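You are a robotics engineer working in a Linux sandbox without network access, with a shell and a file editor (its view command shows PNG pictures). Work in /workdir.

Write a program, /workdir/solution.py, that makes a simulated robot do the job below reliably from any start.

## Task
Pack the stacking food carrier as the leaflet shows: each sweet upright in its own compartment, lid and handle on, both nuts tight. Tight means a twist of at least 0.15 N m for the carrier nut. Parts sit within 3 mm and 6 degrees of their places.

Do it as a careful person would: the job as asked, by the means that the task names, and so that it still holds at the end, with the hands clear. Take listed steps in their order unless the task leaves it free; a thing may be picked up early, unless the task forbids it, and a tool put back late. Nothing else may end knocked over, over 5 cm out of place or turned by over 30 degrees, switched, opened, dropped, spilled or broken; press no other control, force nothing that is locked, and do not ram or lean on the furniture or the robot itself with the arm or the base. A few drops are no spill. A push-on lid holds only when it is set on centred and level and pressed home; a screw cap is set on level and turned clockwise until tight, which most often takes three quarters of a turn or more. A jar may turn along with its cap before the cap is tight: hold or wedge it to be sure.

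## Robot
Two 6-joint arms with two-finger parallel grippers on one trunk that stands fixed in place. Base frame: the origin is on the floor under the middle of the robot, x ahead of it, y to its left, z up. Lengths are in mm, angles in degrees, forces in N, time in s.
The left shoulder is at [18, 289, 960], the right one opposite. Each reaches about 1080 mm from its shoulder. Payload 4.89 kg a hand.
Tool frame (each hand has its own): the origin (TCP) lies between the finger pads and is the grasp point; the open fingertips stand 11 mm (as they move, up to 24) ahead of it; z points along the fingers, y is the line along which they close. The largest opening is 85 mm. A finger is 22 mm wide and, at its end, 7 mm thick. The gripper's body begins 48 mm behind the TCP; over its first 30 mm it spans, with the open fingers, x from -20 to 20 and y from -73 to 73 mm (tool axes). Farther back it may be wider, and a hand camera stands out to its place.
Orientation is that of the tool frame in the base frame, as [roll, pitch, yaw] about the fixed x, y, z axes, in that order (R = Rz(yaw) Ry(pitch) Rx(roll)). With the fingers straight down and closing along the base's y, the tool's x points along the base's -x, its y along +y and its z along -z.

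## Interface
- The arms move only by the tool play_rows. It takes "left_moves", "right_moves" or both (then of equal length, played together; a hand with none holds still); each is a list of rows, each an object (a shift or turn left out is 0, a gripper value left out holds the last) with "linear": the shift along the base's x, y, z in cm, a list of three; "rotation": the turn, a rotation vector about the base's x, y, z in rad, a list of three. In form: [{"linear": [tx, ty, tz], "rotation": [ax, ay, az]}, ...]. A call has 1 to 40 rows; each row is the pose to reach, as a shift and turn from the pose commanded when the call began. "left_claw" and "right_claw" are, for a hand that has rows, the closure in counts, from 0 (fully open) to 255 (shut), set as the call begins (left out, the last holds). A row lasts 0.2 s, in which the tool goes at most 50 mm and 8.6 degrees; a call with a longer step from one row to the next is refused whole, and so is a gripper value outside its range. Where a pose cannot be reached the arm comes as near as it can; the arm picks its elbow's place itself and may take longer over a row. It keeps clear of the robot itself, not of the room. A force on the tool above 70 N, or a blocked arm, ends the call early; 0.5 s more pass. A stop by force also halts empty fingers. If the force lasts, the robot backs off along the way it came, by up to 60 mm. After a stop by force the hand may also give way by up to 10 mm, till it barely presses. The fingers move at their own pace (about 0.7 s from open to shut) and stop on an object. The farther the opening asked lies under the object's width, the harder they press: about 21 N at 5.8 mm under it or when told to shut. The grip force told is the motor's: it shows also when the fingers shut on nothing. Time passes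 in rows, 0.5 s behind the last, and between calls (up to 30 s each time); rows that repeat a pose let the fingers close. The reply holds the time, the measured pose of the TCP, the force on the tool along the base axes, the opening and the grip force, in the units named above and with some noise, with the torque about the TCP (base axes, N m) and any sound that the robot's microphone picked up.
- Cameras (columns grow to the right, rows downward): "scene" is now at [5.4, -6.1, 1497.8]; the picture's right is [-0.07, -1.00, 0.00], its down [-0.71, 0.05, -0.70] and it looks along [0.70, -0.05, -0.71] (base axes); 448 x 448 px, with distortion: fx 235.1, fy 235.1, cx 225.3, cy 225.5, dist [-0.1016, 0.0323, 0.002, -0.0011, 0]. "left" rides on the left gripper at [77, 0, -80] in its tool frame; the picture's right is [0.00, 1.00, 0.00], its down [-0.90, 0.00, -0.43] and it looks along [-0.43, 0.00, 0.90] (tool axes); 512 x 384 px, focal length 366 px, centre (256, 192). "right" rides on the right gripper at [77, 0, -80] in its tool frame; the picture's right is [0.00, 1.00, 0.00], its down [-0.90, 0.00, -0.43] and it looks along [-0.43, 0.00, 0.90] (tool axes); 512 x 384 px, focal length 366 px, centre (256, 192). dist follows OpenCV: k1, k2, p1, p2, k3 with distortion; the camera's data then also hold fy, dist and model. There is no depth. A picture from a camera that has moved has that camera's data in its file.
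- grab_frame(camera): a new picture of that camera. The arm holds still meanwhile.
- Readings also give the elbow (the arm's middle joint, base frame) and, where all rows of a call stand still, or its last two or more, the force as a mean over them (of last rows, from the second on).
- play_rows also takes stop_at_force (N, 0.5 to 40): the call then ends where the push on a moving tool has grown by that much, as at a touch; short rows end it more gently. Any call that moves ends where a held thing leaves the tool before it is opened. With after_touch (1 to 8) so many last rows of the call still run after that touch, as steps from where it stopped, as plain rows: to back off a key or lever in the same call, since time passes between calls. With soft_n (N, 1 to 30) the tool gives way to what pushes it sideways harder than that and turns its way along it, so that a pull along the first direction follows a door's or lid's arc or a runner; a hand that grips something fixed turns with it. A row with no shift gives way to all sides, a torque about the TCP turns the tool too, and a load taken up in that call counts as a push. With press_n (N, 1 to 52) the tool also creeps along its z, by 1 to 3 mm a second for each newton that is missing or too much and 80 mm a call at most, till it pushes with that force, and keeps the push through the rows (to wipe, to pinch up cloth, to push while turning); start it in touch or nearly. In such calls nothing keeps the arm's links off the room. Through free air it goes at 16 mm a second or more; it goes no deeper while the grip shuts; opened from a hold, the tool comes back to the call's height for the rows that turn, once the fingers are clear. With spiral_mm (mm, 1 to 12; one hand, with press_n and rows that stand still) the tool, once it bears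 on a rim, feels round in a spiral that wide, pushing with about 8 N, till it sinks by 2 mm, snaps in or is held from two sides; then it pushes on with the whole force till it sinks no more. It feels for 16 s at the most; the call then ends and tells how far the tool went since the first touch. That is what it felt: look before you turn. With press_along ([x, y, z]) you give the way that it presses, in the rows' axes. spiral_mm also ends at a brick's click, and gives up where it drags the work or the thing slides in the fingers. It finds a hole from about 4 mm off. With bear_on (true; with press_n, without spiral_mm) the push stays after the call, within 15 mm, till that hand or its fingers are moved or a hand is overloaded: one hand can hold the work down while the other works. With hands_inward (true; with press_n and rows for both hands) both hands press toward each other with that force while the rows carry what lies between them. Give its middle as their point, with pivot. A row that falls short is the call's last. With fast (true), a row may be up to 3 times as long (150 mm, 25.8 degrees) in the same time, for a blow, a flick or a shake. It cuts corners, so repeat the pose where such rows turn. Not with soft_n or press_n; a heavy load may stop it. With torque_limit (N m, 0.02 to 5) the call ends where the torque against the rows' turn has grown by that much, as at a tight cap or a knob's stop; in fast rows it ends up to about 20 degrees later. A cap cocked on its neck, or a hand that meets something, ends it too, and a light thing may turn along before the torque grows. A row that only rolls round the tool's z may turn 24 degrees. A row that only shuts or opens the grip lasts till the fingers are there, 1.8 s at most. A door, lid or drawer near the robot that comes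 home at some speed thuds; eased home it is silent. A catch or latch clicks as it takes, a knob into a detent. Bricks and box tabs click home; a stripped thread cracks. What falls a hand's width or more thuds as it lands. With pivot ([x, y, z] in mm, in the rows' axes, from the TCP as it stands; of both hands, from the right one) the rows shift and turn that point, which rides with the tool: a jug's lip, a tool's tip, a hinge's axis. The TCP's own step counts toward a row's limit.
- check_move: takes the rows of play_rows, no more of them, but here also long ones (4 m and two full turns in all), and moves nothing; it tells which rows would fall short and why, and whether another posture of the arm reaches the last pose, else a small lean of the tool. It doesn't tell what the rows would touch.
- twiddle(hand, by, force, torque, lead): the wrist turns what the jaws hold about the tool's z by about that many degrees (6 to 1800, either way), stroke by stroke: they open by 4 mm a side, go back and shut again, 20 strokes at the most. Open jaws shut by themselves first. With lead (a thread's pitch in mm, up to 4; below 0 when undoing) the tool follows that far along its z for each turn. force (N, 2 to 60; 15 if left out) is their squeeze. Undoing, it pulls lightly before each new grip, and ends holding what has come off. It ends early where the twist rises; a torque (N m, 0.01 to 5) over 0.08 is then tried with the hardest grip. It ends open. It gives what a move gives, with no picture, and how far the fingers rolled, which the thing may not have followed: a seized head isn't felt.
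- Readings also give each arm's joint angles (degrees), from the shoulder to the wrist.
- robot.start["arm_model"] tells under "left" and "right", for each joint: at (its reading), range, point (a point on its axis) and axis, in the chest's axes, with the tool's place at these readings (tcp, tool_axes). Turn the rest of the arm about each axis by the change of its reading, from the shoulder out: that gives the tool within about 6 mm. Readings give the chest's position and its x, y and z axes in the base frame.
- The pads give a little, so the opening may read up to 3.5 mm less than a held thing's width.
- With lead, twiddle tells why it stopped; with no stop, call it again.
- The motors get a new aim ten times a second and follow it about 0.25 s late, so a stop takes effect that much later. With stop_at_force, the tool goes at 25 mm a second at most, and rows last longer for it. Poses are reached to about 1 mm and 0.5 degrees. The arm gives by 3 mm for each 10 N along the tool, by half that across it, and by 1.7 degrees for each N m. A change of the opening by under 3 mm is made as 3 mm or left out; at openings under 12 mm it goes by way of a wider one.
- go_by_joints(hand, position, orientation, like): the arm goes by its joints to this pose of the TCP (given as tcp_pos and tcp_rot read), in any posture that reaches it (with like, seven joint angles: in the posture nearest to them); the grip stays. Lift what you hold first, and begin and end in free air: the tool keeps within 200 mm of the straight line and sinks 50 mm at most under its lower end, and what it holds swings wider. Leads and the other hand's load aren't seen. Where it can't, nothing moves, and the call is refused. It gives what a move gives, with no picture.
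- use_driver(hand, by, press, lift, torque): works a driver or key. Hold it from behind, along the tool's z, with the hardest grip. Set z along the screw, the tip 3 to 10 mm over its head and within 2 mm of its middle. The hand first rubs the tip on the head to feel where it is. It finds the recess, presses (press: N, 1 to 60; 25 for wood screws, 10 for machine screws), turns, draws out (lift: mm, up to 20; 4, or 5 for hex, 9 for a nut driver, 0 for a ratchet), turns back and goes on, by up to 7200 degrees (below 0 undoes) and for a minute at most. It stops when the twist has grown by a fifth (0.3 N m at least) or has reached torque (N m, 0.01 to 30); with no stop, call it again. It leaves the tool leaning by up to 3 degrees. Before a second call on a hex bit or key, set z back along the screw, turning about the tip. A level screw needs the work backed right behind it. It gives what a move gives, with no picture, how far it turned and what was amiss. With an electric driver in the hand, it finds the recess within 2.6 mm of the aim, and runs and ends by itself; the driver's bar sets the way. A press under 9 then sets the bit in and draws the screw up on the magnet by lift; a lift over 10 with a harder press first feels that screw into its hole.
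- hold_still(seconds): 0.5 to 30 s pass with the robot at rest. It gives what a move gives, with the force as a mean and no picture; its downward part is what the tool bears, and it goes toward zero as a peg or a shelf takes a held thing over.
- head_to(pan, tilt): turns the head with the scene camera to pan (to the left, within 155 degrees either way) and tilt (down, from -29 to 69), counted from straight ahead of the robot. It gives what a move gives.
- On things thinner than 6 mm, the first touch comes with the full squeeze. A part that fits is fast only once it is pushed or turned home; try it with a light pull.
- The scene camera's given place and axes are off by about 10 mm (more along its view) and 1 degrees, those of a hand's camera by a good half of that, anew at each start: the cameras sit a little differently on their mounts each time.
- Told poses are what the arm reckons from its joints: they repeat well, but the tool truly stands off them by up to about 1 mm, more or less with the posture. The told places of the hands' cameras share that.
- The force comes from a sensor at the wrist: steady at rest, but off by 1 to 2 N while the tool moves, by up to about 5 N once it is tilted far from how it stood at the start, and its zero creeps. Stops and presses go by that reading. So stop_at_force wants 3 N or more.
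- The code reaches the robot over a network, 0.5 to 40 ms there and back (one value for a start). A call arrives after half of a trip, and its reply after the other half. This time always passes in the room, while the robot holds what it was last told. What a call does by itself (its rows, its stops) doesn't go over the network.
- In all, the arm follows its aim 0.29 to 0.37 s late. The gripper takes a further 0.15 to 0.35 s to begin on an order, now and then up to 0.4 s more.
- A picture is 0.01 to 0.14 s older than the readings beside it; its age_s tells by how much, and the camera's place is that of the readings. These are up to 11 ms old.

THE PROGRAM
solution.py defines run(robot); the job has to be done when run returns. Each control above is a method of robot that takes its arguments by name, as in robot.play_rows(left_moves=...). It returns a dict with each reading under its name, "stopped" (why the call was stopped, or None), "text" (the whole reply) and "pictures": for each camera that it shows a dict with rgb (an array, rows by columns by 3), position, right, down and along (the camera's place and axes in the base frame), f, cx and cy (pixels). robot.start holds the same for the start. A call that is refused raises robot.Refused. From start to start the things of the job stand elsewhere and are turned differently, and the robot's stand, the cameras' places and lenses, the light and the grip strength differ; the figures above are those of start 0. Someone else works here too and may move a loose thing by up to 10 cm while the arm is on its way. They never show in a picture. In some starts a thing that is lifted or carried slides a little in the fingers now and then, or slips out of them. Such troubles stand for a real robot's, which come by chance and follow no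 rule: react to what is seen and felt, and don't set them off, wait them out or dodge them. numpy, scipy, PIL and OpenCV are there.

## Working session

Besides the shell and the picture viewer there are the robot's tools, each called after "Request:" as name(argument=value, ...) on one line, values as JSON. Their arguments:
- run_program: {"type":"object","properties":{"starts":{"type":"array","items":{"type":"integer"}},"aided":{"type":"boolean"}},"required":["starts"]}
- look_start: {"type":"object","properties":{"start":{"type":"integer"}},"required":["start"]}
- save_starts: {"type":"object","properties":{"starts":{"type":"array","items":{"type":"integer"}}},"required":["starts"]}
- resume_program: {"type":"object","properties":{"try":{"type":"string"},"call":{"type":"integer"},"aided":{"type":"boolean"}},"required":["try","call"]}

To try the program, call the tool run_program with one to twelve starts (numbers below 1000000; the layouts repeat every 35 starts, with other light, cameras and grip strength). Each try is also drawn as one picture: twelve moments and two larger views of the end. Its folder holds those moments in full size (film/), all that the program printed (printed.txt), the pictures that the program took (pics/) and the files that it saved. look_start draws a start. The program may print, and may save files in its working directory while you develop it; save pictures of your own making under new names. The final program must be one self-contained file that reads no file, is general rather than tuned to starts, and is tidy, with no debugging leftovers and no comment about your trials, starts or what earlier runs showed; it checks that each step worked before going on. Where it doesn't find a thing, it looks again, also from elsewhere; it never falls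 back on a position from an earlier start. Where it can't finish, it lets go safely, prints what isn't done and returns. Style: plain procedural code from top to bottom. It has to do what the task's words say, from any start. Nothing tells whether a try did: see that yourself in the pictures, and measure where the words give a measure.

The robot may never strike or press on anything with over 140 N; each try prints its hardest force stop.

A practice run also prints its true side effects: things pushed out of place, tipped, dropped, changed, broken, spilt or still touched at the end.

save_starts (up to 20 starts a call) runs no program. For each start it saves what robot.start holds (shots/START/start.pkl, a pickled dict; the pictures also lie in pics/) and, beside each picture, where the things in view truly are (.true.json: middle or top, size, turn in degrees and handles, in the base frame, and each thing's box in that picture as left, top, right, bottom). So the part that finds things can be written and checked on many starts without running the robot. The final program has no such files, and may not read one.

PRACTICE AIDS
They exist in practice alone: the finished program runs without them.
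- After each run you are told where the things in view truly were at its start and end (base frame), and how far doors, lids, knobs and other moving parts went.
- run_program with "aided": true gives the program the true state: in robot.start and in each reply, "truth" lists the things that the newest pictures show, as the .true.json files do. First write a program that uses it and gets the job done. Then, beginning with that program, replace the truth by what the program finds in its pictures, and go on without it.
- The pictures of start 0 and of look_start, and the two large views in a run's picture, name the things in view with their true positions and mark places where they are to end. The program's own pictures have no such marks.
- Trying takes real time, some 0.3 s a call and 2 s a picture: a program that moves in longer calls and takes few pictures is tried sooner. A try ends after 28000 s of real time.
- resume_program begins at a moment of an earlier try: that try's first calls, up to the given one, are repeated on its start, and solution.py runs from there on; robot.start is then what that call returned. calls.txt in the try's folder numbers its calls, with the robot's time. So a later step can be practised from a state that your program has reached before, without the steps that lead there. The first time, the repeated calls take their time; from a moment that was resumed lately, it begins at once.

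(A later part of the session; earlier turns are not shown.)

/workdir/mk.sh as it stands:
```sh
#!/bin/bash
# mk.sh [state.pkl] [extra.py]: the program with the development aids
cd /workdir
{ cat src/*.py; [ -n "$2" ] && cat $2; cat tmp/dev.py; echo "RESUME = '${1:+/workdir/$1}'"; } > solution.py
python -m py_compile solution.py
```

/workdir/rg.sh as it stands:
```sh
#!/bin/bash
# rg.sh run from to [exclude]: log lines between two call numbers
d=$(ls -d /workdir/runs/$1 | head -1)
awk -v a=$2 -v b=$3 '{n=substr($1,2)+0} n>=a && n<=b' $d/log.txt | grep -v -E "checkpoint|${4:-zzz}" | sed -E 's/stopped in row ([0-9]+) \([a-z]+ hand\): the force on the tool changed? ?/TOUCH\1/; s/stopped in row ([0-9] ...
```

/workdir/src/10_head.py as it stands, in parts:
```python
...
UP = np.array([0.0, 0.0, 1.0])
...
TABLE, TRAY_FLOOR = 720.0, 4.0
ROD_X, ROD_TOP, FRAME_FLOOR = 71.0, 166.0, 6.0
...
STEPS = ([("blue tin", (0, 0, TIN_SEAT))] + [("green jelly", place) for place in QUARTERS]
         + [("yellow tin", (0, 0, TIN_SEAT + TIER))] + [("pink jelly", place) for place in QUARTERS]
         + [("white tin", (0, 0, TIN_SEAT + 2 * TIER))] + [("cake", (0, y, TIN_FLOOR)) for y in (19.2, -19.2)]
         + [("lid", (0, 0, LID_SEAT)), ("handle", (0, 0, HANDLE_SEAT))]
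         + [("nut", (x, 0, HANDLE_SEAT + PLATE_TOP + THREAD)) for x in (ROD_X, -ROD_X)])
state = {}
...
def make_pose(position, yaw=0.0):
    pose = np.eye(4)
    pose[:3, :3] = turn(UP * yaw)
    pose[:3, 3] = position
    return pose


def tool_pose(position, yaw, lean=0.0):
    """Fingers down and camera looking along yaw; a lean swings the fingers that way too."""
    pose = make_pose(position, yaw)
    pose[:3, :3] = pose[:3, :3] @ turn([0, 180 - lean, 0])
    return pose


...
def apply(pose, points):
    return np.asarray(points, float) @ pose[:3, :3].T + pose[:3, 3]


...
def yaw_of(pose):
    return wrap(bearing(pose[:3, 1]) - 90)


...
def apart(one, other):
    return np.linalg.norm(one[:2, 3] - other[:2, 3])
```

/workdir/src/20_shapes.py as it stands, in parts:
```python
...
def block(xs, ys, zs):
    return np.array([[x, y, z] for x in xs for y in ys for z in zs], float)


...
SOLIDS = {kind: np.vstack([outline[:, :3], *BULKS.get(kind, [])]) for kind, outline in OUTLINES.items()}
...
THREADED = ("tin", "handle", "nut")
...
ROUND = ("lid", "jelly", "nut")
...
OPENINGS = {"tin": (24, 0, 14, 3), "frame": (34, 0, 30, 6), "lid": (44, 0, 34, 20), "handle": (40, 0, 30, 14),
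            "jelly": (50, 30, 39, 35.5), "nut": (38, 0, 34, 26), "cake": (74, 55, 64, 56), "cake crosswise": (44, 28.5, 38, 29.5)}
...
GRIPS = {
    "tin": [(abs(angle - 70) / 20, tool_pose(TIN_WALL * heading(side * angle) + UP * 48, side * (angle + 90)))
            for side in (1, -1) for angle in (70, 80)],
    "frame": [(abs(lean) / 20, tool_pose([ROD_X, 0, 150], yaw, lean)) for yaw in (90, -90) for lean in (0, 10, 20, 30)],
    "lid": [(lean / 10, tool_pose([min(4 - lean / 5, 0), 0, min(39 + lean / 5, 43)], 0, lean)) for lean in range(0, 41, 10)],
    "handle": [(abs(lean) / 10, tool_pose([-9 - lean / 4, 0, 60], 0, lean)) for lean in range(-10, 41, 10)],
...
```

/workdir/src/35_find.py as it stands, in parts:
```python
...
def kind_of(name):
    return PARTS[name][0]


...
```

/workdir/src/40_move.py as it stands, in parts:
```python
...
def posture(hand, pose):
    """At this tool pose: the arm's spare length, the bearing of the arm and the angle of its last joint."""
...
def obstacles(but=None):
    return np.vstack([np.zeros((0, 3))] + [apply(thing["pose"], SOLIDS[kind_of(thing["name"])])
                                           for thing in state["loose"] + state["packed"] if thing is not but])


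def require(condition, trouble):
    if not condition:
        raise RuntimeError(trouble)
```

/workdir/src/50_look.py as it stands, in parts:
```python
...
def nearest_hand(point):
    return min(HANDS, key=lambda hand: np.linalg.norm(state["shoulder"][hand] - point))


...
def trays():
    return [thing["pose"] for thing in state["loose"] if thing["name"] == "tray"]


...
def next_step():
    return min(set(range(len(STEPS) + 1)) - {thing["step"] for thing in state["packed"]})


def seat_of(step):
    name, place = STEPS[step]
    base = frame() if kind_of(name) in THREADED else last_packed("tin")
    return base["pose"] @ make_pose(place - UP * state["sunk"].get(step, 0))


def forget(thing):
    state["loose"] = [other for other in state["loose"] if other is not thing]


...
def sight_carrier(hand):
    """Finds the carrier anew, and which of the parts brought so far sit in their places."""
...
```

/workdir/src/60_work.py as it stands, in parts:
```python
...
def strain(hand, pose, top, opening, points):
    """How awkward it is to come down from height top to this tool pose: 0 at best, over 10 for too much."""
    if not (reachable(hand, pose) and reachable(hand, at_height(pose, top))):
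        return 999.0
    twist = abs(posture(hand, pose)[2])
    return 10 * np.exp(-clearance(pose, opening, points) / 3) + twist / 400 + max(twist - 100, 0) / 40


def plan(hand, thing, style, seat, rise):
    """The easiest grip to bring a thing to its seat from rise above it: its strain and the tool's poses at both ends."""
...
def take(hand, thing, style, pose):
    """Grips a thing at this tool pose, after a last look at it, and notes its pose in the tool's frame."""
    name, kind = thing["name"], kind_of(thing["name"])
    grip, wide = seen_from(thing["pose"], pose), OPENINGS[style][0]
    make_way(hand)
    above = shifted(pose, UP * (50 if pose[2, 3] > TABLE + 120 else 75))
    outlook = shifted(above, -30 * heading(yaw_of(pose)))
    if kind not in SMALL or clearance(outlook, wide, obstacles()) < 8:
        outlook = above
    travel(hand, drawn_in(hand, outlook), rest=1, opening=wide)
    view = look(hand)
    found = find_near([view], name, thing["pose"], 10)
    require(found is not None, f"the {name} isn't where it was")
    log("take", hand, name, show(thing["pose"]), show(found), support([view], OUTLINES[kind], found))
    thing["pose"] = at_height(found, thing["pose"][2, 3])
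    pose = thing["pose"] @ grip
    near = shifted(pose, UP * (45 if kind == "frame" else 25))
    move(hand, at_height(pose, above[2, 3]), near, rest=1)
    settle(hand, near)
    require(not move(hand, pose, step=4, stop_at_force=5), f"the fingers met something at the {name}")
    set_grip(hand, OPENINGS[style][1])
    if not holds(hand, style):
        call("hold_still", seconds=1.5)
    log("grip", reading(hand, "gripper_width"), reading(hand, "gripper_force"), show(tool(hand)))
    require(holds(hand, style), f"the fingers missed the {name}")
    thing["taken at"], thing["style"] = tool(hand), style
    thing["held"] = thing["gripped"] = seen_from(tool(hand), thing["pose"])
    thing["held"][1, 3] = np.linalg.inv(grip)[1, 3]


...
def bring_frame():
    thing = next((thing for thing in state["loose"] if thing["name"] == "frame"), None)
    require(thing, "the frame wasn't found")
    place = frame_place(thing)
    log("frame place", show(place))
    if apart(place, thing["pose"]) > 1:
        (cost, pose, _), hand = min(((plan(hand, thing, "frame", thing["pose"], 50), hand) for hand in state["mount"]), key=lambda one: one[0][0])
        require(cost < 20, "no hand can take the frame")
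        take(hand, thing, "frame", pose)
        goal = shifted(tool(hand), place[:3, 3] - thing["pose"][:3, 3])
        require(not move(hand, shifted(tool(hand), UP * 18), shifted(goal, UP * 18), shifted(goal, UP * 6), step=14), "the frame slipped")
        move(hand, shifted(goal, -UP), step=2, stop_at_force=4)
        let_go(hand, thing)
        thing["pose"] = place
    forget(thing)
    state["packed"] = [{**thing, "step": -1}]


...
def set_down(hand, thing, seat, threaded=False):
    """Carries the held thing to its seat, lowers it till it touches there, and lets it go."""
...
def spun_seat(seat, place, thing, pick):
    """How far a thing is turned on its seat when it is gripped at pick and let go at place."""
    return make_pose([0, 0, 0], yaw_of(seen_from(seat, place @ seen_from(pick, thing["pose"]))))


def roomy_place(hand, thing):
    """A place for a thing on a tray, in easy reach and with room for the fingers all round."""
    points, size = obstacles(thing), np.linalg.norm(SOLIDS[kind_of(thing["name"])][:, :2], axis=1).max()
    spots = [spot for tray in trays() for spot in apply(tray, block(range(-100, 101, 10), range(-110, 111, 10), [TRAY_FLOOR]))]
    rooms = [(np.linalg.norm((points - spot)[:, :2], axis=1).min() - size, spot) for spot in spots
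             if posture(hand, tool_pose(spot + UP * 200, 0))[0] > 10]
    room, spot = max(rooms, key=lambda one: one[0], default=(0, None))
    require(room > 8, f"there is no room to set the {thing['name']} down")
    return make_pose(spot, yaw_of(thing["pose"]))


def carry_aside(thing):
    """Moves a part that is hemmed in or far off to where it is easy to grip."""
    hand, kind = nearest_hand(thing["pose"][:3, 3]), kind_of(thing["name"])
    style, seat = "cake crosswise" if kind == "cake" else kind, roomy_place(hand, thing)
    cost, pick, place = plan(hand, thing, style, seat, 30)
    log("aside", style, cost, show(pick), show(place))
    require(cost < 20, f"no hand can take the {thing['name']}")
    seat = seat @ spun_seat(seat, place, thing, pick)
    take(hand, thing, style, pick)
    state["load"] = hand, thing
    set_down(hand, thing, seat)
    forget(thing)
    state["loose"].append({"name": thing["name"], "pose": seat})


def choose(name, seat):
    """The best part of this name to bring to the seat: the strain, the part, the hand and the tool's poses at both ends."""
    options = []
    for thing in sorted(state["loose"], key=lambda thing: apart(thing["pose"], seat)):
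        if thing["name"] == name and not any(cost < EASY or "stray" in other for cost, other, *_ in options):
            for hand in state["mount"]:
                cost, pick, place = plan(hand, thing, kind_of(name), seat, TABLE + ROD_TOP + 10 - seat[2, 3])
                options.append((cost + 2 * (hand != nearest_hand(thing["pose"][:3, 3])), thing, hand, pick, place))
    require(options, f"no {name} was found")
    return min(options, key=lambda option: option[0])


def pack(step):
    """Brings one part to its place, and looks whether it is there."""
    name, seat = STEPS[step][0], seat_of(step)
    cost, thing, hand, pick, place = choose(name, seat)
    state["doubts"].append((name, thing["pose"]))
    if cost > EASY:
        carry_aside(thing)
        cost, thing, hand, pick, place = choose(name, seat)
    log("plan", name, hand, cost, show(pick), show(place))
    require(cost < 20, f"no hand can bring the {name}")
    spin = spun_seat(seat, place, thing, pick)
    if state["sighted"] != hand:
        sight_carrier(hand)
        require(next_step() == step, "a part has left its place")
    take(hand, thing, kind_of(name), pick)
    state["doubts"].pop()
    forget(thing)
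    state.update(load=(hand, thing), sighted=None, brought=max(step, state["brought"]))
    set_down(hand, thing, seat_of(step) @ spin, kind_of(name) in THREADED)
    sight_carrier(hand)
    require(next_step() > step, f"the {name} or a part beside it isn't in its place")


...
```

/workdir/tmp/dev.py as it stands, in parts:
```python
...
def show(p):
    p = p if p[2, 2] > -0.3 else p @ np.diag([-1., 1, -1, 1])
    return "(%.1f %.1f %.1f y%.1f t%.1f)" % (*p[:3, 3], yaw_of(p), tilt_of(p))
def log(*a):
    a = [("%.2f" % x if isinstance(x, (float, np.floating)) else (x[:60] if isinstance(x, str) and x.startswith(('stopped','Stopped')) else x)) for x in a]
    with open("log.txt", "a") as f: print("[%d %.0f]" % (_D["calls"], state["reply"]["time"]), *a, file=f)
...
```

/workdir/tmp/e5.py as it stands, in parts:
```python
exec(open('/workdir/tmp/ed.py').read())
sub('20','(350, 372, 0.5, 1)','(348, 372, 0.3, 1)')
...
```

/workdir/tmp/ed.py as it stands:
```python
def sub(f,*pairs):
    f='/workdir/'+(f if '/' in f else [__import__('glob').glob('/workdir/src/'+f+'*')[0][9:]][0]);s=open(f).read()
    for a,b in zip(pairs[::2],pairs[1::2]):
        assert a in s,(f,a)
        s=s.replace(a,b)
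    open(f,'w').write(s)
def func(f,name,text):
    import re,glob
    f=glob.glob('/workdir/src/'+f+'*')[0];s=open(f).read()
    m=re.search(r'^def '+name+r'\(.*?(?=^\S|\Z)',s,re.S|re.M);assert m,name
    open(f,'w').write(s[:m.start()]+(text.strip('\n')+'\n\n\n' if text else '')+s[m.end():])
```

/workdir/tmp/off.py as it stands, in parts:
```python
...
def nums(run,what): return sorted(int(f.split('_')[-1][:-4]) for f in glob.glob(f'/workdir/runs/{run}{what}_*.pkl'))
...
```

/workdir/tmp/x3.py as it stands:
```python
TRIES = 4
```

```bash
cd /workdir && cat > tmp/e.py <<'E'
exec(open('/workdir/tmp/ed.py').read())
func('60','roomy_place','''
def roomy_place(hand, thing):
    """The place on a tray, in easy reach, that has most room round it."""
    points = obstacles(thing)
    spots = [spot for tray in trays() for spot in apply(tray, block(range(-100, 101, 10), range(-110, 111, 10), [TRAY_FLOOR]))
             if posture(hand, tool_pose(spot + UP * 200, 0))[0] > 10]
    spot = max(spots, key=lambda spot: np.linalg.norm((points - spot)[:, :2], axis=1).min(), default=thing["pose"][:3, 3])
    return make_pose(spot, yaw_of(thing["pose"])), np.linalg.norm((points - spot)[:, :2], axis=1).min()
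''')
func('60','carry_aside','''
def carry_aside(thing, worth):
    """Moves a part that is hemmed in or far off to where it is easy to grip, if that strains less than it is worth."""
    hand, kind = nearest_hand(thing["pose"][:3, 3]), kind_of(thing["name"])
    style = "cake crosswise" if kind == "cake" else kind
    seat, room = roomy_place(hand, thing)
    cost, pick, place = plan(hand, thing, style, seat, 30)
    log("aside", style, cost, worth, room, show(pick), show(place))
    if cost < min(worth, 20) and room > np.linalg.norm(SOLIDS[kind][:, :2], axis=1).max() + 5:
        seat = seat @ spun_seat(seat, place, thing, pick)
        take(hand, thing, style, pick)
        state["load"] = hand, thing
        set_down(hand, thing, seat)
        forget(thing)
        state["loose"].append({"name": thing["name"], "pose": seat})
''')
sub('60','cost < EASY or','cost < 6 or','''    if cost > EASY:
        carry_aside(thing)''','''    if cost > 6:
        carry_aside(thing, cost - 6)''')
E
python tmp/e.py; cat > tmp/h8.py <<'E'
exec(open('/workdir/tmp/off.py').read())
out=[]
def take(*a): raise RuntimeError('relay')
for d in sorted(glob.glob('runs/02[234]_*')):
    run=d[5:]+'/';seen=set()
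    for n in nums(run,'state')[1:]:
        s=pickle.load(open(f'{d}/state_{n}.pkl','rb'))
        if 'brought' not in s or s['load'] or not s['packed']: continue
        state.update(s);step=next_step()
        if step in seen or step>=len(STEPS) or step<=s['brought']: continue
        seen.add(step)
        if STEPS[step][0] not in ('cake','nut','handle','lid'): continue
        cost,thing,hand,pick,place=choose(STEPS[step][0],seat_of(step))
        if cost>5:
            print(run,n,STEPS[step][0],round(cost,1),end=' ')
            try: carry_aside(thing,cost-6)
            except RuntimeError as e: print('   ',e)
E
time OMP_NUM_THREADS=1 python tmp/h8.py
```

```text
023_start15/ 317 cake 10.1 aside cake crosswise 0.20675011312481656 4.085894820702768 116.50074899759453 (808.3 -228.9 757.0 y43.8 t0.0) (719.0 -213.5 757.0 y43.8 t0.0)
    relay
023_start16/ 348 cake 6.3 aside cake crosswise 0.5426509612942152 0.3355995465809549 89.01044623808241 (853.5 -338.0 757.0 y-87.0 t0.0) (688.7 -206.3 757.0 y93.0 t0.0)
023_start6/ 290 cake 19.0 aside cake crosswise 0.13139690661568765 13.035597304147064 102.45290208349022 (855.7 -304.8 757.0 y26.2 t0.0) (757.5 -266.2 757.0 y26.2 t0.0)
    relay
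023_start8/ 280 cake 5.4 aside cake crosswise 0.4530542389981138 -0.566472198076875 89.01044692494463 (891.9 -210.4 757.0 y89.8 t0.0) (788.4 -255.4 757.0 y89.8 t0.0)
023_start9/ 294 cake 7.8 aside cake crosswise 0.39379120743151236 1.7955631816105306 119.01388874977837 (797.6 -229.7 757.0 y85.2 t0.0) (712.6 -183.7 757.0 y85.2 t0.0)
    relay
024_start22/ 273 cake 5.2 aside cake crosswise 0.4410566927533457 -0.7807393161784546 89.13773928250743 (888.8 -159.5 757.0 y90.1 t0.0) (796.8 -274.6 757.0 y90.1 t0.0)
024_start22/ 294 cake 19.1 aside cake crosswise 0.036763539860937396 13.050320159489445 116.52172541221864 (908.9 -229.7 757.0 y11.4 t0.0) (827.6 -225.1 757.0 y11.4 t0.0)
    relay
024_start25/ 294 cake 10.4 aside cake crosswise 0.4515238490345439 4.440002738063013 89.0290131176316 (725.1 -201.2 757.0 y92.2 t0.0) (628.8 -269.7 757.0 y-87.8 t0.0)
    relay
024_start25/ 317 cake 19.1 aside cake crosswise 0.008440827364225958 13.12373154311597 107.03770085890298 (749.9 -268.2 757.0 y-0.1 t0.0) (688.8 -267.2 757.0 y-0.1 t0.0)
    relay
024_start27/ 266 cake 5.9 aside cake crosswise 0.4461866973996566 -0.13383879014328404 90.61806651397534 (839.9 -210.8 757.0 y90.2 t0.0) (744.4 -337.2 757.0 y-89.8 t0.0)
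024_start27/ 288 cake 18.9 aside cake crosswise 0.12844876504745367 12.878870345567435 129.00000019285685 (854.4 -287.8 757.0 y25.0 t0.0) (775.7 -298.2 757.0 y25.0 t0.0)
    relay
024_start28/ 307 cake 5.3 aside cake crosswise 0.420741510233295 -0.652624800384844 89.02901370057945 (888.3 -161.0 757.0 y90.5 t0.0) (783.8 -232.4 757.0 y90.5 t0.0)
024_start29/ 397 nut 15.4 aside nut 0.15376551364734306 9.372205650811015 136.51231099600074 (869.4 -392.0 754.2 y-62.0 t0.0) (835.7 -297.2 754.2 y-2.0 t0.0)
    relay
024_start29/ 420 nut 17.9 aside nut 17.79398982011355 11.883748915562595 136.51231099600074 (977.9 -416.5 754.2 y43.0 t15.0) (830.8 -297.0 754.2 y-2.0 t15.0)
real	0m25.934s
user	0m25.694s
sys	0m0.076s
```

```bash
cd /workdir && ./rg.sh 024_start29 397 450 "seated|carrier" | cut -c1-140 | head -32; cat > tmp/e.py <<'E'
exec(open('/workdir/tmp/ed.py').read())
func('60','roomy_place','''
def roomy_place(hand, thing):
    """The place on a tray, in easy reach, that has most room round it; failing that, where the thing stands."""
    points, size = obstacles(thing), np.linalg.norm(SOLIDS[kind_of(thing["name"])][:, :2], axis=1).max()
    spots = [spot for tray in trays() for spot in apply(tray, block(range(-100, 101, 10), range(-110, 111, 10), [TRAY_FLOOR]))]
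    rooms = [(np.linalg.norm((points - spot)[:, :2], axis=1).min(), spot) for spot in spots
             if posture(hand, tool_pose(spot + UP * 200, 0))[0] > 10]
    return make_pose(max(rooms + [(size + 5, thing["pose"][:3, 3])], key=lambda one: one[0])[1], yaw_of(thing["pose"]))
''')
func('60','carry_aside','''
def carry_aside(thing, seat, direct):
    """Moves a part that is hemmed in or far off to a roomy place, if that strains less than the direct way to its seat."""
    hand, kind = nearest_hand(thing["pose"][:3, 3]), kind_of(thing["name"])
    style = "cake crosswise" if kind == "cake" else kind
    aside = {"name": thing["name"], "pose": roomy_place(hand, thing)}
    cost, pick, spin = plan(hand, thing, style, aside["pose"])
    log("aside", style, cost, direct, show(pick), show(aside["pose"]))
    if cost < 20 and cost + plan(hand, aside, kind, seat)[0] + 3 < direct:
        take(hand, thing, style, pick)
        set_down(hand, thing, aside["pose"] @ spin)
        state["loose"].append(aside)
''')
func('60','spun_seat','')
func('60','plan','''
def plan(hand, thing, style, seat):
    """The easiest grip to bring a thing to a seat: its strain, the tool's pose for it and the thing's turn on the seat."""
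    kind, points, plans = kind_of(thing["name"]), obstacles(thing), []
    spins = np.array([make_pose([0, 0, 0], spin) for spin in range(0, 360, 15 if kind in ROUND else 180)])
    wide, _, narrow, _ = OPENINGS[style]
    rise = 50 if kind == "frame" else TABLE + ROD_TOP + 10 - seat[2, 3]
    for cost, grip in GRIPS[style]:
        picks = [strain(hand, pose, pose[2, 3] + 30, wide, points) for pose in thing["pose"] @ spins @ grip]
        puts = [strain(hand, pose, pose[2, 3] + rise, narrow, points) for pose in seat @ spins @ grip]
        plans.append((cost + min(picks) + min(puts), thing["pose"] @ spins[np.argmin(picks)] @ grip, spins[np.argmin(puts)]))
    return min(plans, key=lambda one: one[0])
''')
sub('60','plan(hand, thing, "frame", thing["pose"], 50)','plan(hand, thing, "frame", thing["pose"])',
'''    name, kind = thing["name"], kind_of(thing["name"])
    if threaded:''','''    name, kind = thing["name"], kind_of(thing["name"])
    forget(thing)
    state["load"] = hand, thing
    if threaded:''')
func('60','choose','''
def choose(name, seat):
    """The best part of this name to bring to the seat, the hand for it and its plan."""
    options = []
    for thing in sorted(state["loose"], key=lambda thing: apart(thing["pose"], seat)):
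        if thing["name"] == name and not any(cost < 6 or "stray" in other for other, _, cost, *_ in options):
            for hand in state["mount"]:
                cost, pick, spin = plan(hand, thing, kind_of(name), seat)
                options.append((thing, hand, cost + 2 * (hand != nearest_hand(thing["pose"][:3, 3])), pick, spin))
    require(options, f"no {name} was found")
    return min(options, key=lambda option: option[2])
''')
func('60','pack','''
def pack(step):
    """Brings one part to its place, and looks whether it is there."""
    name = STEPS[step][0]
    thing, hand, cost, pick, spin = choose(name, seat_of(step))
    state["doubts"].append((name, thing["pose"]))
    if cost > 6:
        carry_aside(thing, seat_of(step), cost)
        thing, hand, cost, pick, spin = choose(name, seat_of(step))
    log("plan", name, hand, cost, show(pick), yaw_of(spin))
    require(cost < 20, f"no hand can bring the {name}")
    if state["sighted"] != hand:
        sight_carrier(hand)
        require(next_step() == step, "a part has left its place")
    take(hand, thing, kind_of(name), pick)
    state["doubts"].pop()
    state.update(sighted=None, brought=max(step, state["brought"]))
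    set_down(hand, thing, seat_of(step) @ spin, kind_of(name) in THREADED)
    sight_carrier(hand)
    require(next_step() > step, f"the {name} or a part beside it isn't in its place")
''')
E
python tmp/e.py;  ./mk.sh "" tmp/x3.py
```

```text
[397 884] plan nut right 15.37 (867.1 -387.6 754.2 y-62 t15) (849.8 34.8 906.1 y27.9 t15)
[399 888] take right nut (869.4 -392 724 y88) (870.2 -392.6 724 y88) 0.97
[402 894] grip 25.9 40.8 (868.1 -388 754 y-61.8 t15.2)
[404 898] in hand [-0.25 -0.02 -0.04] [0.09 0.12 -0.01] 0.95 [-0.02 -0.02 -0.37] [0.14 0.38 -0.01] 0.95
[406 901] over [0. 0. 0.] [-0.14 -0.13 -0.38] [-0.21 -0.2 -0.19]
[407 903] entry TOUCH5[0.35 0.3 8.32] [1.9 -0.2 0. ]
[409 905] in hand [0.09 0.05 0.02] [0.05 0.23 -0. ] 0.93 [0.01 0.05 0.13] [0.09 0.38 -0.02] 0.93
[411 908] over [0. 0. 0.] [0.12 0.18 0.07] [-0.22 -0.09 -0.18]
[412 910] entry None [0.37 0.11 2.67] [0.5 -0.9 0.8]
[413 910] down None [0. 0. 2.97] [0.8 -0.6 1. ]
[414 912] seat TOUCH4[0.4 0.1 0.07] [2.3 -0.5 0.7]
[420 923] plan nut right 17.88 (978.9 -417.3 758.2 y58 t15) (723.9 -31 910.1 y13 t15)
[422 928] take right nut (981.5 -413.1 724 y88) (981.9 -412.5 724 y88) 0.94
[426 934] grip 25.5 40.8 (979.9 -416.8 758.3 y57.9 t15.1)
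[428 939] in hand [-0.05 -0.11 -0. ] [-0.07 0.19 0.01] 0.94 [-0.01 -0.12 -0.08] [-0.12 0.26 0.02] 0.94
[430 942] over [0. 0. 0.] [0.01 -0.42 -0.08] [0.02 0.2 0.18]
[431 944] entry None [0.54 -0.35 3.54] [1.2 -0.3 0. ]
[432 945] down None [-0.1 0. 3.44] [1.2 -0.2 -0.1]
[433 946] seat TOUCH4[-0.6 0. -0.06] [0.4 -1. 0.9]
[446 975] take left nut (853.6 36.7 875.9 y28.2) (854 36.8 875.9 y28.2) 0.91
[449 980] grip 25.9 40.2 (854.4 36.8 904.9 y28.1 t0.4)
```

```bash
cd /workdir && cat > tmp/e.py <<'E'
exec(open('/workdir/tmp/ed.py').read())
sub('60','''        plans.append((cost + min(picks) + min(puts), thing["pose"] @ spins[np.argmin(picks)] @ grip, spins[np.argmin(puts)]))
''','''        pick, put = np.argmin(picks), np.argmin(puts)
        plans.append((cost + picks[pick] + puts[put], thing["pose"] @ spins[pick] @ grip, spins[put - pick]))
''')
E
python tmp/e.py; echo "TRIES = 6" > tmp/x3.py; ./mk.sh "" tmp/x3.py; df -h /workdir | tail -1; du -sh runs
```

```text
/dev/vda        252G  5.4G   76G   7% /
3.9G	runs
```

Request:
run_program(starts=[30,31,32,33,34,36,37,39,40,41,54,57], aided=true)

```text
start 30: the program ran to its end; ended at 1174 s after 527 calls; force stops 0; side effects: none; picture: runs/026_start30/film.png
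truly, at the start (base frame, mm): carrier frame middle [793.0, 24.0, 803.0], turned -19.0 degrees; blue carrier tin middle [798.0, 219.0, 746.0], turned -40.0 degrees; yellow carrier tin middle [786.0, 351.0, 746.0], turned -40.0 degrees; white carrier tin middle [941.0, 233.0, 746.0], turned -40.0 degrees; carrier lid middle [929.0, 364.0, 738.0], turned -85.0 degrees; carrier handle middle [941.0, -273.0, 751.0], turned 95.0 degrees; green jelly mould middle [748.0, -175.0, 738.0], turned -94.0 degrees; green jelly mould middle [873.0, -374.0, 738.0], turned -92.0 degrees; green jelly mould middle [714.0, -318.0, 738.0], turned 91.0 degrees; green jelly mould middle [741.0, -382.0, 738.0], turned -159.0 degrees; pink jelly mould middle [816.0, -181.0, 738.0], turned -94.0 degrees; pink jelly mould middle [811.0, -246.0, 738.0], turned -94.0 degrees; pink jelly mould middle [772.0, -303.0, 738.0], turned -108.0 degrees; pink jelly mould middle [964.0, -408.0, 738.0], turned 10.0 degrees; layer cake middle [892.0, -201.0, 737.0], turned -94.0 degrees; layer cake middle [885.0, -292.0, 737.0], turned -94.0 degrees
truly, at the end (base frame, mm): carrier frame middle [779.0, 9.0, 803.0], turned -21.0 degrees; blue carrier tin middle [779.0, 9.0, 750.0], turned -21.0 degrees; yellow carrier tin middle [780.0, 9.0, 794.0], turned -21.0 degrees; white carrier tin middle [779.0, 9.0, 838.0], turned -21.0 degrees; carrier lid middle [779.0, 9.0, 868.0], turned -104.0 degrees; carrier handle middle [779.0, 9.0, 891.0], turned 159.0 degrees; carrier nut middle [846.0, -17.0, 877.0], turned 174.0 degrees; carrier nut middle [713.0, 34.0, 877.0], turned 7.0 degrees
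The carrier is packed and both nuts are tight.
sim 1174 real 1991 calls 527

start 31: the program ran to its end; ended at 1253 s after 546 calls; force stops 0; side effects: none; picture: runs/026_start31/film.png
truly, at the start (base frame, mm): carrier frame middle [825.0, -92.0, 803.0], turned -17.0 degrees; blue carrier tin middle [675.0, 165.0, 746.0], turned -48.0 degrees; yellow carrier tin middle [681.0, 297.0, 746.0], turned -48.0 degrees; white carrier tin middle [819.0, 158.0, 746.0], turned -48.0 degrees; carrier lid middle [825.0, 290.0, 738.0], turned -93.0 degrees; carrier handle middle [881.0, -324.0, 751.0], turned 92.0 degrees; green jelly mould middle [643.0, -247.0, 738.0], turned -90.0 degrees; green jelly mould middle [651.0, -461.0, 738.0], turned 51.0 degrees; green jelly mould middle [643.0, -379.0, 738.0], turned -90.0 degrees; green jelly mould middle [699.0, -368.0, 738.0], turned -115.0 degrees; pink jelly mould middle [711.0, -247.0, 738.0], turned -90.0 degrees; pink jelly mould middle [711.0, -313.0, 738.0], turned -90.0 degrees; pink jelly mould middle [761.0, -331.0, 738.0], turned 85.0 degrees; pink jelly mould middle [711.0, -445.0, 738.0], turned -90.0 degrees; layer cake middle [788.0, -261.0, 737.0], turned -90.0 degrees; layer cake middle [781.0, -389.0, 737.0], turned 180.0 degrees
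truly, at the end (base frame, mm): carrier frame middle [725.0, -52.0, 803.0], turned -17.0 degrees; blue carrier tin middle [725.0, -53.0, 750.0], turned -17.0 degrees; yellow carrier tin middle [725.0, -53.0, 794.0], turned -17.0 degrees; white carrier tin middle [725.0, -52.0, 838.0], turned -17.0 degrees; carrier lid middle [725.0, -53.0, 868.0], turned -123.0 degrees; carrier handle middle [724.0, -53.0, 891.0], turned 163.0 degrees; carrier nut middle [657.0, -32.0, 883.0], turned -144.0 degrees; carrier nut middle [817.0, -502.0, 727.0], turned 43.0 degrees; brown sweets tray middle [753.0, -349.0, 726.0], turned -92.0 degrees
Trouble: the fingers missed the pink jelly.
Trouble: the pink jelly or a part beside it isn't in its place.
Trouble: the pink jelly isn't where it was.
Trouble: the fingers missed the nut.
Trouble: the fingers missed the nut.
Trouble: the fingers missed the nut.
Not done: nut, tightening the nuts.
sim 1253 real 1927 calls 546

start 32: the program ran to its end; ended at 1193 s after 529 calls; force stops 0; side effects: none; picture: runs/026_start32/film.png
truly, at the start (base frame, mm): carrier frame middle [905.0, -66.0, 803.0], turned -52.0 degrees; blue carrier tin middle [776.0, 176.0, 746.0], turned -38.0 degrees; yellow carrier tin middle [759.0, 307.0, 746.0], turned -38.0 degrees; white carrier tin middle [918.0, 193.0, 746.0], turned -38.0 degrees; carrier lid middle [902.0, 324.0, 738.0], turned -83.0 degrees; carrier handle middle [892.0, -347.0, 751.0], turned -88.0 degrees; green jelly mould middle [693.0, -247.0, 738.0], turned -90.0 degrees; green jelly mould middle [693.0, -313.0, 738.0], turned -90.0 degrees; green jelly mould middle [770.0, -319.0, 738.0], turned 40.0 degrees; green jelly mould middle [693.0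, -445.0, 738.0], turned -90.0 degrees; pink jelly mould middle [761.0, -247.0, 738.0], turned -90.0 degrees; pink jelly mould middle [818.0, -423.0, 738.0], turned -147.0 degrees; pink jelly mould middle [761.0, -379.0, 738.0], turned -90.0 degrees; pink jelly mould middle [691.0, -507.0, 734.0], turned -111.0 degrees; layer cake middle [838.0, -261.0, 737.0], turned -90.0 degrees; layer cake middle [838.0, -353.0, 737.0], turned -90.0 degrees
truly, at the end (base frame, mm): carrier frame middle [758.0, -5.0, 803.0], turned -53.0 degrees; blue carrier tin middle [758.0, -5.0, 750.0], turned -52.0 degrees; yellow carrier tin middle [758.0, -5.0, 794.0], turned -53.0 degrees; white carrier tin middle [758.0, -5.0, 838.0], turned -53.0 degrees; carrier lid middle [759.0, -5.0, 868.0], turned -104.0 degrees; carrier handle middle [759.0, -5.0, 891.0], turned -53.0 degrees
The carrier is packed and both nuts are tight.
sim 1193 real 2002 calls 529

start 33: the program ran to its end; ended at 1339 s after 567 calls; force stops 0; side effects: none; picture: runs/026_start33/film.png
truly, at the start (base frame, mm): carrier frame middle [718.0, -1.0, 803.0], turned -67.0 degrees; blue carrier tin middle [666.0, 236.0, 746.0], turned -54.0 degrees; yellow carrier tin middle [687.0, 366.0, 746.0], turned -54.0 degrees; white carrier tin middle [808.0, 213.0, 746.0], turned -54.0 degrees; carrier lid middle [829.0, 343.0, 738.0], turned -99.0 degrees; carrier handle middle [866.0, -261.0, 751.0], turned -90.0 degrees; green jelly mould middle [643.0, -197.0, 738.0], turned -90.0 degrees; green jelly mould middle [623.0, -260.0, 738.0], turned 144.0 degrees; green jelly mould middle [643.0, -329.0, 738.0], turned -90.0 degrees; green jelly mould middle [863.0, -393.0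, 738.0], turned -145.0 degrees; pink jelly mould middle [711.0, -197.0, 738.0], turned -90.0 degrees; pink jelly mould middle [711.0, -263.0, 738.0], turned -90.0 degrees; pink jelly mould middle [637.0, -464.0, 734.0], turned -113.0 degrees; pink jelly mould middle [627.0, -386.0, 738.0], turned 122.0 degrees; layer cake middle [788.0, -211.0, 737.0], turned -90.0 degrees; layer cake middle [771.0, -326.0, 737.0], turned -58.0 degrees
truly, at the end (base frame, mm): carrier frame middle [718.0, -2.0, 803.0], turned -68.0 degrees; blue carrier tin middle [718.0, -1.0, 750.0], turned -68.0 degrees; yellow carrier tin middle [718.0, -2.0, 794.0], turned -68.0 degrees; white carrier tin middle [719.0, -1.0, 838.0], turned -68.0 degrees; carrier lid middle [719.0, -1.0, 868.0], turned -120.0 degrees; carrier handle middle [718.0, -1.0, 891.0], turned 112.0 degrees; carrier nut middle [692.0, 64.0, 877.0], turned 68.0 degrees; carrier nut middle [745.0, -67.0, 877.0], turned -72.0 degrees
Trouble: the fingers missed the pink jelly.
The carrier is packed and both nuts are tight.
sim 1339 real 2263 calls 567

start 34: the program ran to its end; ended at 1225 s after 537 calls; force stops 0; side effects: none; picture: runs/026_start34/film.png
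truly, at the start (base frame, mm): carrier frame middle [849.0, -90.0, 803.0], turned 28.0 degrees; blue carrier tin middle [759.0, 212.0, 746.0], turned -55.0 degrees; yellow carrier tin middle [783.0, 342.0, 746.0], turned -55.0 degrees; white carrier tin middle [901.0, 186.0, 746.0], turned -55.0 degrees; carrier lid middle [925.0, 316.0, 738.0], turned -100.0 degrees; carrier handle middle [966.0, -311.0, 751.0], turned -90.0 degrees; green jelly mould middle [743.0, -247.0, 738.0], turned -90.0 degrees; green jelly mould middle [768.0, -322.0, 738.0], turned 180.0 degrees; green jelly mould middle [738.0, -511.0, 734.0], turned 72.0 degrees; green jelly mould middle [893.0, -452.0, 738.0], turned 84.0 degrees; pink jelly mould middle [811.0, -247.0, 738.0], turned -90.0 degrees; pink jelly mould middle [742.0, -392.0, 738.0], turned 82.0 degrees; pink jelly mould middle [811.0, -379.0, 738.0], turned -90.0 degrees; pink jelly mould middle [829.0, -446.0, 738.0], turned 4.0 degrees; layer cake middle [888.0, -261.0, 737.0], turned -90.0 degrees; layer cake middle [888.0, -353.0, 737.0], turned -90.0 degrees
truly, at the end (base frame, mm): carrier frame middle [777.0, -71.0, 803.0], turned 1.0 degrees; blue carrier tin middle [777.0, -71.0, 750.0], turned 2.0 degrees; yellow carrier tin middle [777.0, -72.0, 794.0], turned 1.0 degrees; white carrier tin middle [777.0, -72.0, 838.0], turned 1.0 degrees; carrier lid middle [777.0, -72.0, 868.0], turned -157.0 degrees; carrier handle middle [777.0, -71.0, 891.0], turned 1.0 degrees; carrier nut middle [706.0, -72.0, 877.0], turned -159.0 degrees
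The carrier is packed and both nuts are tight.
sim 1225 real 2076 calls 537

start 36: the program ran to its end; ended at 1239 s after 531 calls; force stops 0; side effects: none; picture: runs/026_start36/film.png
truly, at the start (base frame, mm): carrier frame middle [942.0, -29.0, 803.0], turned 41.0 degrees; blue carrier tin middle [779.0, 216.0, 746.0], turned -54.0 degrees; yellow carrier tin middle [800.0, 346.0, 746.0], turned -54.0 degrees; white carrier tin middle [921.0, 193.0, 746.0], turned -54.0 degrees; carrier lid middle [942.0, 324.0, 738.0], turned -99.0 degrees; carrier handle middle [966.0, -261.0, 751.0], turned -90.0 degrees; green jelly mould middle [743.0, -197.0, 738.0], turned -90.0 degrees; green jelly mould middle [743.0, -263.0, 738.0], turned -90.0 degrees; green jelly mould middle [933.0, -462.0, 734.0], turned 141.0 degrees; green jelly mould middle [743.0, -395.0, 738.0], turned -90.0 degrees; pink jelly mould middle [811.0, -197.0, 738.0], turned -90.0 degrees; pink jelly mould middle [811.0, -263.0, 738.0], turned -90.0 degrees; pink jelly mould middle [779.0, -458.0, 734.0], turned 3.0 degrees; pink jelly mould middle [797.0, -331.0, 738.0], turned 136.0 degrees; layer cake middle [888.0, -211.0, 737.0], turned -90.0 degrees; layer cake middle [904.0, -308.0, 737.0], turned 22.0 degrees
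truly, at the end (base frame, mm): carrier frame middle [784.0, -49.0, 803.0], turned 40.0 degrees; blue carrier tin middle [784.0, -49.0, 750.0], turned -139.0 degrees; yellow carrier tin middle [784.0, -48.0, 794.0], turned 40.0 degrees; white carrier tin middle [784.0, -49.0, 838.0], turned 40.0 degrees; carrier lid middle [784.0, -50.0, 868.0], turned -117.0 degrees; carrier handle middle [785.0, -49.0, 891.0], turned 40.0 degrees; carrier nut middle [838.0, -3.0, 877.0], turned -69.0 degrees; carrier nut middle [730.0, -95.0, 877.0], turned 110.0 degrees
The carrier is packed and both nuts are tight.
sim 1239 real 2031 calls 531

start 37: the program ran to its end; ended at 1252 s after 540 calls; force stops 0; side effects: none; picture: runs/026_start37/film.png
truly, at the start (base frame, mm): carrier frame middle [729.0, 53.0, 803.0], turned 12.0 degrees; blue carrier tin middle [674.0, 294.0, 746.0], turned -46.0 degrees; yellow carrier tin middle [677.0, 426.0, 746.0], turned -46.0 degrees; white carrier tin middle [818.0, 290.0, 746.0], turned -46.0 degrees; carrier lid middle [821.0, 422.0, 738.0], turned -91.0 degrees; carrier handle middle [880.0, -212.0, 751.0], turned -92.0 degrees; green jelly mould middle [643.0, -147.0, 738.0], turned -90.0 degrees; green jelly mould middle [856.0, -410.0, 734.0], turned -52.0 degrees; green jelly mould middle [643.0, -279.0, 738.0], turned -90.0 degrees; green jelly mould middle [790.0, -332.0, 738.0], turned 100.0 degrees; pink jelly mould middle [711.0, -147.0, 738.0], turned -90.0 degrees; pink jelly mould middle [643.0, -202.0, 738.0], turned 113.0 degrees; pink jelly mould middle [695.0, -267.0, 738.0], turned -163.0 degrees; pink jelly mould middle [632.0, -331.0, 738.0], turned 106.0 degrees; layer cake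 middle [788.0, -161.0, 737.0], turned -90.0 degrees; layer cake middle [857.0, -334.0, 737.0], turned 23.0 degrees
truly, at the end (base frame, mm): carrier frame middle [731.0, 51.0, 803.0], turned 9.0 degrees; blue carrier tin middle [730.0, 51.0, 750.0], turned 9.0 degrees; yellow carrier tin middle [731.0, 51.0, 794.0], turned 9.0 degrees; white carrier tin middle [731.0, 50.0, 838.0], turned 9.0 degrees; carrier lid middle [731.0, 50.0, 868.0], turned -125.0 degrees; carrier handle middle [731.0, 51.0, 891.0], turned -171.0 degrees; carrier nut middle [801.0, 62.0, 877.0], turned -75.0 degrees; carrier nut middle [661.0, 39.0, 877.0], turned -130.0 degrees; brown tin tray middle [748.0, 358.0, 726.0], turned -91.0 degrees
The carrier is packed and both nuts are tight.
sim 1252 real 2109 calls 540

start 39: the program ran to its end; ended at 1339 s after 565 calls; force stops 0; side effects: none; picture: runs/026_start39/film.png
truly, at the start (base frame, mm): carrier frame middle [919.0, 114.0, 803.0], turned 58.0 degrees; blue carrier tin middle [802.0, 339.0, 746.0], turned -39.0 degrees; yellow carrier tin middle [788.0, 471.0, 746.0], turned -39.0 degrees; white carrier tin middle [945.0, 354.0, 746.0], turned -39.0 degrees; carrier lid middle [932.0, 485.0, 738.0], turned -84.0 degrees; carrier handle middle [955.0, -141.0, 751.0], turned -86.0 degrees; green jelly mould middle [728.0, -93.0, 738.0], turned -86.0 degrees; green jelly mould middle [915.0, -202.0, 738.0], turned 100.0 degrees; green jelly mould middle [735.0, -176.0, 738.0], turned -132.0 degrees; green jelly mould middle [846.0, -297.0, 738.0], turned 26.0 degrees; pink jelly mould middle [795.0, -89.0, 738.0], turned -86.0 degrees; pink jelly mould middle [819.0, -191.0, 738.0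], turned 102.0 degrees; pink jelly mould middle [780.0, -284.0, 738.0], turned 24.0 degrees; pink jelly mould middle [732.0, -361.0, 734.0], turned -65.0 degrees; layer cake middle [873.0, -97.0, 737.0], turned -86.0 degrees; layer cake middle [956.0, -279.0, 737.0], turned 170.0 degrees
truly, at the end (base frame, mm): carrier frame middle [791.0, 38.0, 803.0], turned 35.0 degrees; blue carrier tin middle [790.0, 38.0, 750.0], turned 35.0 degrees; yellow carrier tin middle [792.0, 38.0, 794.0], turned -145.0 degrees; white carrier tin middle [791.0, 38.0, 838.0], turned 35.0 degrees; carrier lid middle [791.0, 38.0, 868.0], turned -138.0 degrees; carrier handle middle [791.0, 38.0, 891.0], turned -144.0 degrees; carrier nut middle [733.0, -3.0, 877.0], turned -95.0 degrees; carrier nut middle [849.0, 79.0, 877.0], turned 85.0 degrees
Trouble: the fingers missed the green jelly.
The carrier is packed and both nuts are tight.
sim 1338 real 2140 calls 565

start 40: the program ran to its end; ended at 1387 s after 589 calls; force stops 0; side effects: none; picture: runs/026_start40/film.png
truly, at the start (base frame, mm): carrier frame middle [805.0, 7.0, 803.0], turned -109.0 degrees; blue carrier tin middle [714.0, 245.0, 746.0], turned -45.0 degrees; yellow carrier tin middle [713.0, 377.0, 746.0], turned -45.0 degrees; white carrier tin middle [858.0, 246.0, 746.0], turned -45.0 degrees; carrier lid middle [857.0, 378.0, 738.0], turned -90.0 degrees; carrier handle middle [916.0, -245.0, 751.0], turned -87.0 degrees; green jelly mould middle [690.0, -191.0, 738.0], turned -87.0 degrees; green jelly mould middle [693.0, -257.0, 738.0], turned -87.0 degrees; green jelly mould middle [696.0, -323.0, 738.0], turned -87.0 degrees; green jelly mould middle [702.0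, -461.0, 734.0], turned -1.0 degrees; pink jelly mould middle [758.0, -188.0, 738.0], turned -87.0 degrees; pink jelly mould middle [761.0, -254.0, 738.0], turned -87.0 degrees; pink jelly mould middle [776.0, -334.0, 738.0], turned -101.0 degrees; pink jelly mould middle [785.0, -462.0, 734.0], turned 56.0 degrees; layer cake middle [836.0, -199.0, 737.0], turned -87.0 degrees; layer cake middle [846.0, -280.0, 737.0], turned -28.0 degrees
truly, at the end (base frame, mm): carrier frame middle [811.0, -31.0, 803.0], turned -134.0 degrees; blue carrier tin middle [811.0, -30.0, 750.0], turned -134.0 degrees; yellow carrier tin middle [811.0, -31.0, 794.0], turned -134.0 degrees; white carrier tin middle [811.0, -31.0, 838.0], turned -134.0 degrees; carrier lid middle [811.0, -31.0, 868.0], turned -147.0 degrees; carrier handle middle [811.0, -31.0, 891.0], turned -134.0 degrees; carrier nut middle [860.0, 21.0, 877.0], turned -91.0 degrees; carrier nut middle [762.0, -82.0, 877.0], turned -85.0 degrees
Trouble: the fingers missed the green jelly.
Trouble: the handle didn't come down on its place.
The carrier is packed and both nuts are tight.
sim 1387 real 2235 calls 589

start 41: the program ran to its end; ended at 1213 s after 530 calls; force stops 0; side effects: none; picture: runs/026_start41/film.png
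truly, at the start (base frame, mm): carrier frame middle [763.0, -18.0, 803.0], turned 92.0 degrees; blue carrier tin middle [751.0, 212.0, 746.0], turned -59.0 degrees; yellow carrier tin middle [782.0, 340.0, 746.0], turned -59.0 degrees; white carrier tin middle [891.0, 178.0, 746.0], turned -59.0 degrees; carrier lid middle [922.0, 307.0, 738.0], turned -104.0 degrees; carrier handle middle [916.0, -261.0, 751.0], turned -90.0 degrees; green jelly mould middle [693.0, -197.0, 738.0], turned -90.0 degrees; green jelly mould middle [679.0, -263.0, 738.0], turned -33.0 degrees; green jelly mould middle [693.0, -329.0, 738.0], turned -90.0 degrees; green jelly mould middle [693.0, -395.0, 738.0], turned -90.0 degrees; pink jelly mould middle [761.0, -197.0, 738.0], turned -90.0 degrees; pink jelly mould middle [761.0, -263.0, 738.0], turned -90.0 degrees; pink jelly mould middle [761.0, -329.0, 738.0], turned -90.0 degrees; pink jelly mould middle [832.0, -461.0, 734.0], turned -85.0 degrees; layer cake middle [838.0, -211.0, 737.0], turned -90.0 degrees; layer cake middle [855.0, -305.0, 737.0], turned -154.0 degrees
truly, at the end (base frame, mm): carrier frame middle [765.0, -18.0, 803.0], turned 90.0 degrees; blue carrier tin middle [765.0, -18.0, 750.0], turned -89.0 degrees; yellow carrier tin middle [765.0, -18.0, 794.0], turned -89.0 degrees; white carrier tin middle [765.0, -18.0, 838.0], turned -89.0 degrees; carrier lid middle [765.0, -17.0, 868.0], turned -131.0 degrees; carrier handle middle [765.0, -18.0, 891.0], turned -89.0 degrees; carrier nut middle [765.0, 53.0, 877.0], turned -129.0 degrees; carrier nut middle [766.0, -89.0, 877.0], turned 16.0 degrees
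The carrier is packed and both nuts are tight.
sim 1213 real 1997 calls 530

start 54: the program ran to its end; ended at 1210 s after 507 calls; force stops 0; side effects: none; picture: runs/026_start54/film.png
truly, at the start (base frame, mm): carrier frame middle [672.0, -14.0, 803.0], turned 75.0 degrees; blue carrier tin middle [704.0, 228.0, 746.0], turned -29.0 degrees; yellow carrier tin middle [668.0, 355.0, 746.0], turned -29.0 degrees; white carrier tin middle [842.0, 267.0, 746.0], turned -29.0 degrees; carrier lid middle [807.0, 394.0, 738.0], turned -74.0 degrees; carrier handle middle [850.0, -247.0, 751.0], turned -89.0 degrees; green jelly mould middle [625.0, -189.0, 738.0], turned -89.0 degrees; green jelly mould middle [627.0, -255.0, 738.0], turned -89.0 degrees; green jelly mould middle [628.0, -321.0, 738.0], turned -89.0 degrees; green jelly mould middle [782.0, -456.0, 734.0], turned 65.0 degrees; pink jelly mould middle [693.0, -187.0, 738.0], turned -89.0 degrees; pink jelly mould middle [695.0, -253.0, 738.0], turned -89.0 degrees; pink jelly mould middle [634.0, -385.0, 738.0], turned -112.0 degrees; pink jelly mould middle [707.0, -353.0, 738.0], turned -57.0 degrees; layer cake middle [771.0, -199.0, 737.0], turned -89.0 degrees; layer cake middle [773.0, -291.0, 737.0], turned -89.0 degrees
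truly, at the end (base frame, mm): carrier frame middle [678.0, -15.0, 803.0], turned 69.0 degrees; blue carrier tin middle [677.0, -15.0, 750.0], turned 69.0 degrees; yellow carrier tin middle [677.0, -14.0, 794.0], turned -111.0 degrees; white carrier tin middle [678.0, -15.0, 838.0], turned -111.0 degrees; carrier lid middle [678.0, -15.0, 868.0], turned -123.0 degrees; carrier handle middle [677.0, -15.0, 891.0], turned -111.0 degrees; carrier nut middle [703.0, 51.0, 877.0], turned 99.0 degrees; carrier nut middle [652.0, -81.0, 877.0], turned 149.0 degrees; brown sweets tray middle [733.0, -285.0, 726.0], turned -89.0 degrees
The carrier is packed and both nuts are tight.
sim 1210 real 1965 calls 507

start 57: the program ran to its end; ended at 1596 s after 686 calls; force stops 0; side effects: none; picture: runs/026_start57/film.png
truly, at the start (base frame, mm): carrier frame middle [939.0, 24.0, 803.0], turned -61.0 degrees; blue carrier tin middle [811.0, 280.0, 746.0], turned -47.0 degrees; yellow carrier tin middle [815.0, 411.0, 746.0], turned -47.0 degrees; white carrier tin middle [955.0, 274.0, 746.0], turned -47.0 degrees; carrier lid middle [959.0, 406.0, 738.0], turned -92.0 degrees; carrier handle middle [966.0, -211.0, 751.0], turned -90.0 degrees; green jelly mould middle [743.0, -147.0, 738.0], turned -90.0 degrees; green jelly mould middle [815.0, -341.0, 738.0], turned 86.0 degrees; green jelly mould middle [743.0, -279.0, 738.0], turned -90.0 degrees; green jelly mould middle [743.0, -345.0, 738.0], turned -90.0 degrees; pink jelly mould middle [811.0, -147.0, 738.0], turned -90.0 degrees; pink jelly mould middle [763.0, -211.0, 738.0], turned -15.0 degrees; pink jelly mould middle [834.0, -206.0, 738.0], turned -73.0 degrees; pink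 jelly mould middle [807.0, -413.0, 734.0], turned -154.0 degrees; layer cake middle [888.0, -161.0, 737.0], turned -90.0 degrees; layer cake middle [908.0, -231.0, 737.0], turned -167.0 degrees
truly, at the end (base frame, mm): carrier frame middle [794.0, 43.0, 803.0], turned -63.0 degrees; blue carrier tin middle [794.0, 42.0, 750.0], turned -63.0 degrees; yellow carrier tin middle [795.0, 42.0, 794.0], turned -63.0 degrees; white carrier tin middle [794.0, 42.0, 838.0], turned -63.0 degrees; carrier lid middle [794.0, 42.0, 868.0], turned -123.0 degrees; carrier handle middle [793.0, 43.0, 892.0], turned 117.0 degrees
Trouble: the fingers missed the pink jelly.
Trouble: the pink jelly or a part beside it isn't in its place.
Trouble: the pink jelly isn't where it was.
Trouble: the pink jelly or a part beside it isn't in its place.
The carrier is packed and both nuts are tight.
sim 1596 real 2460 calls 686
```

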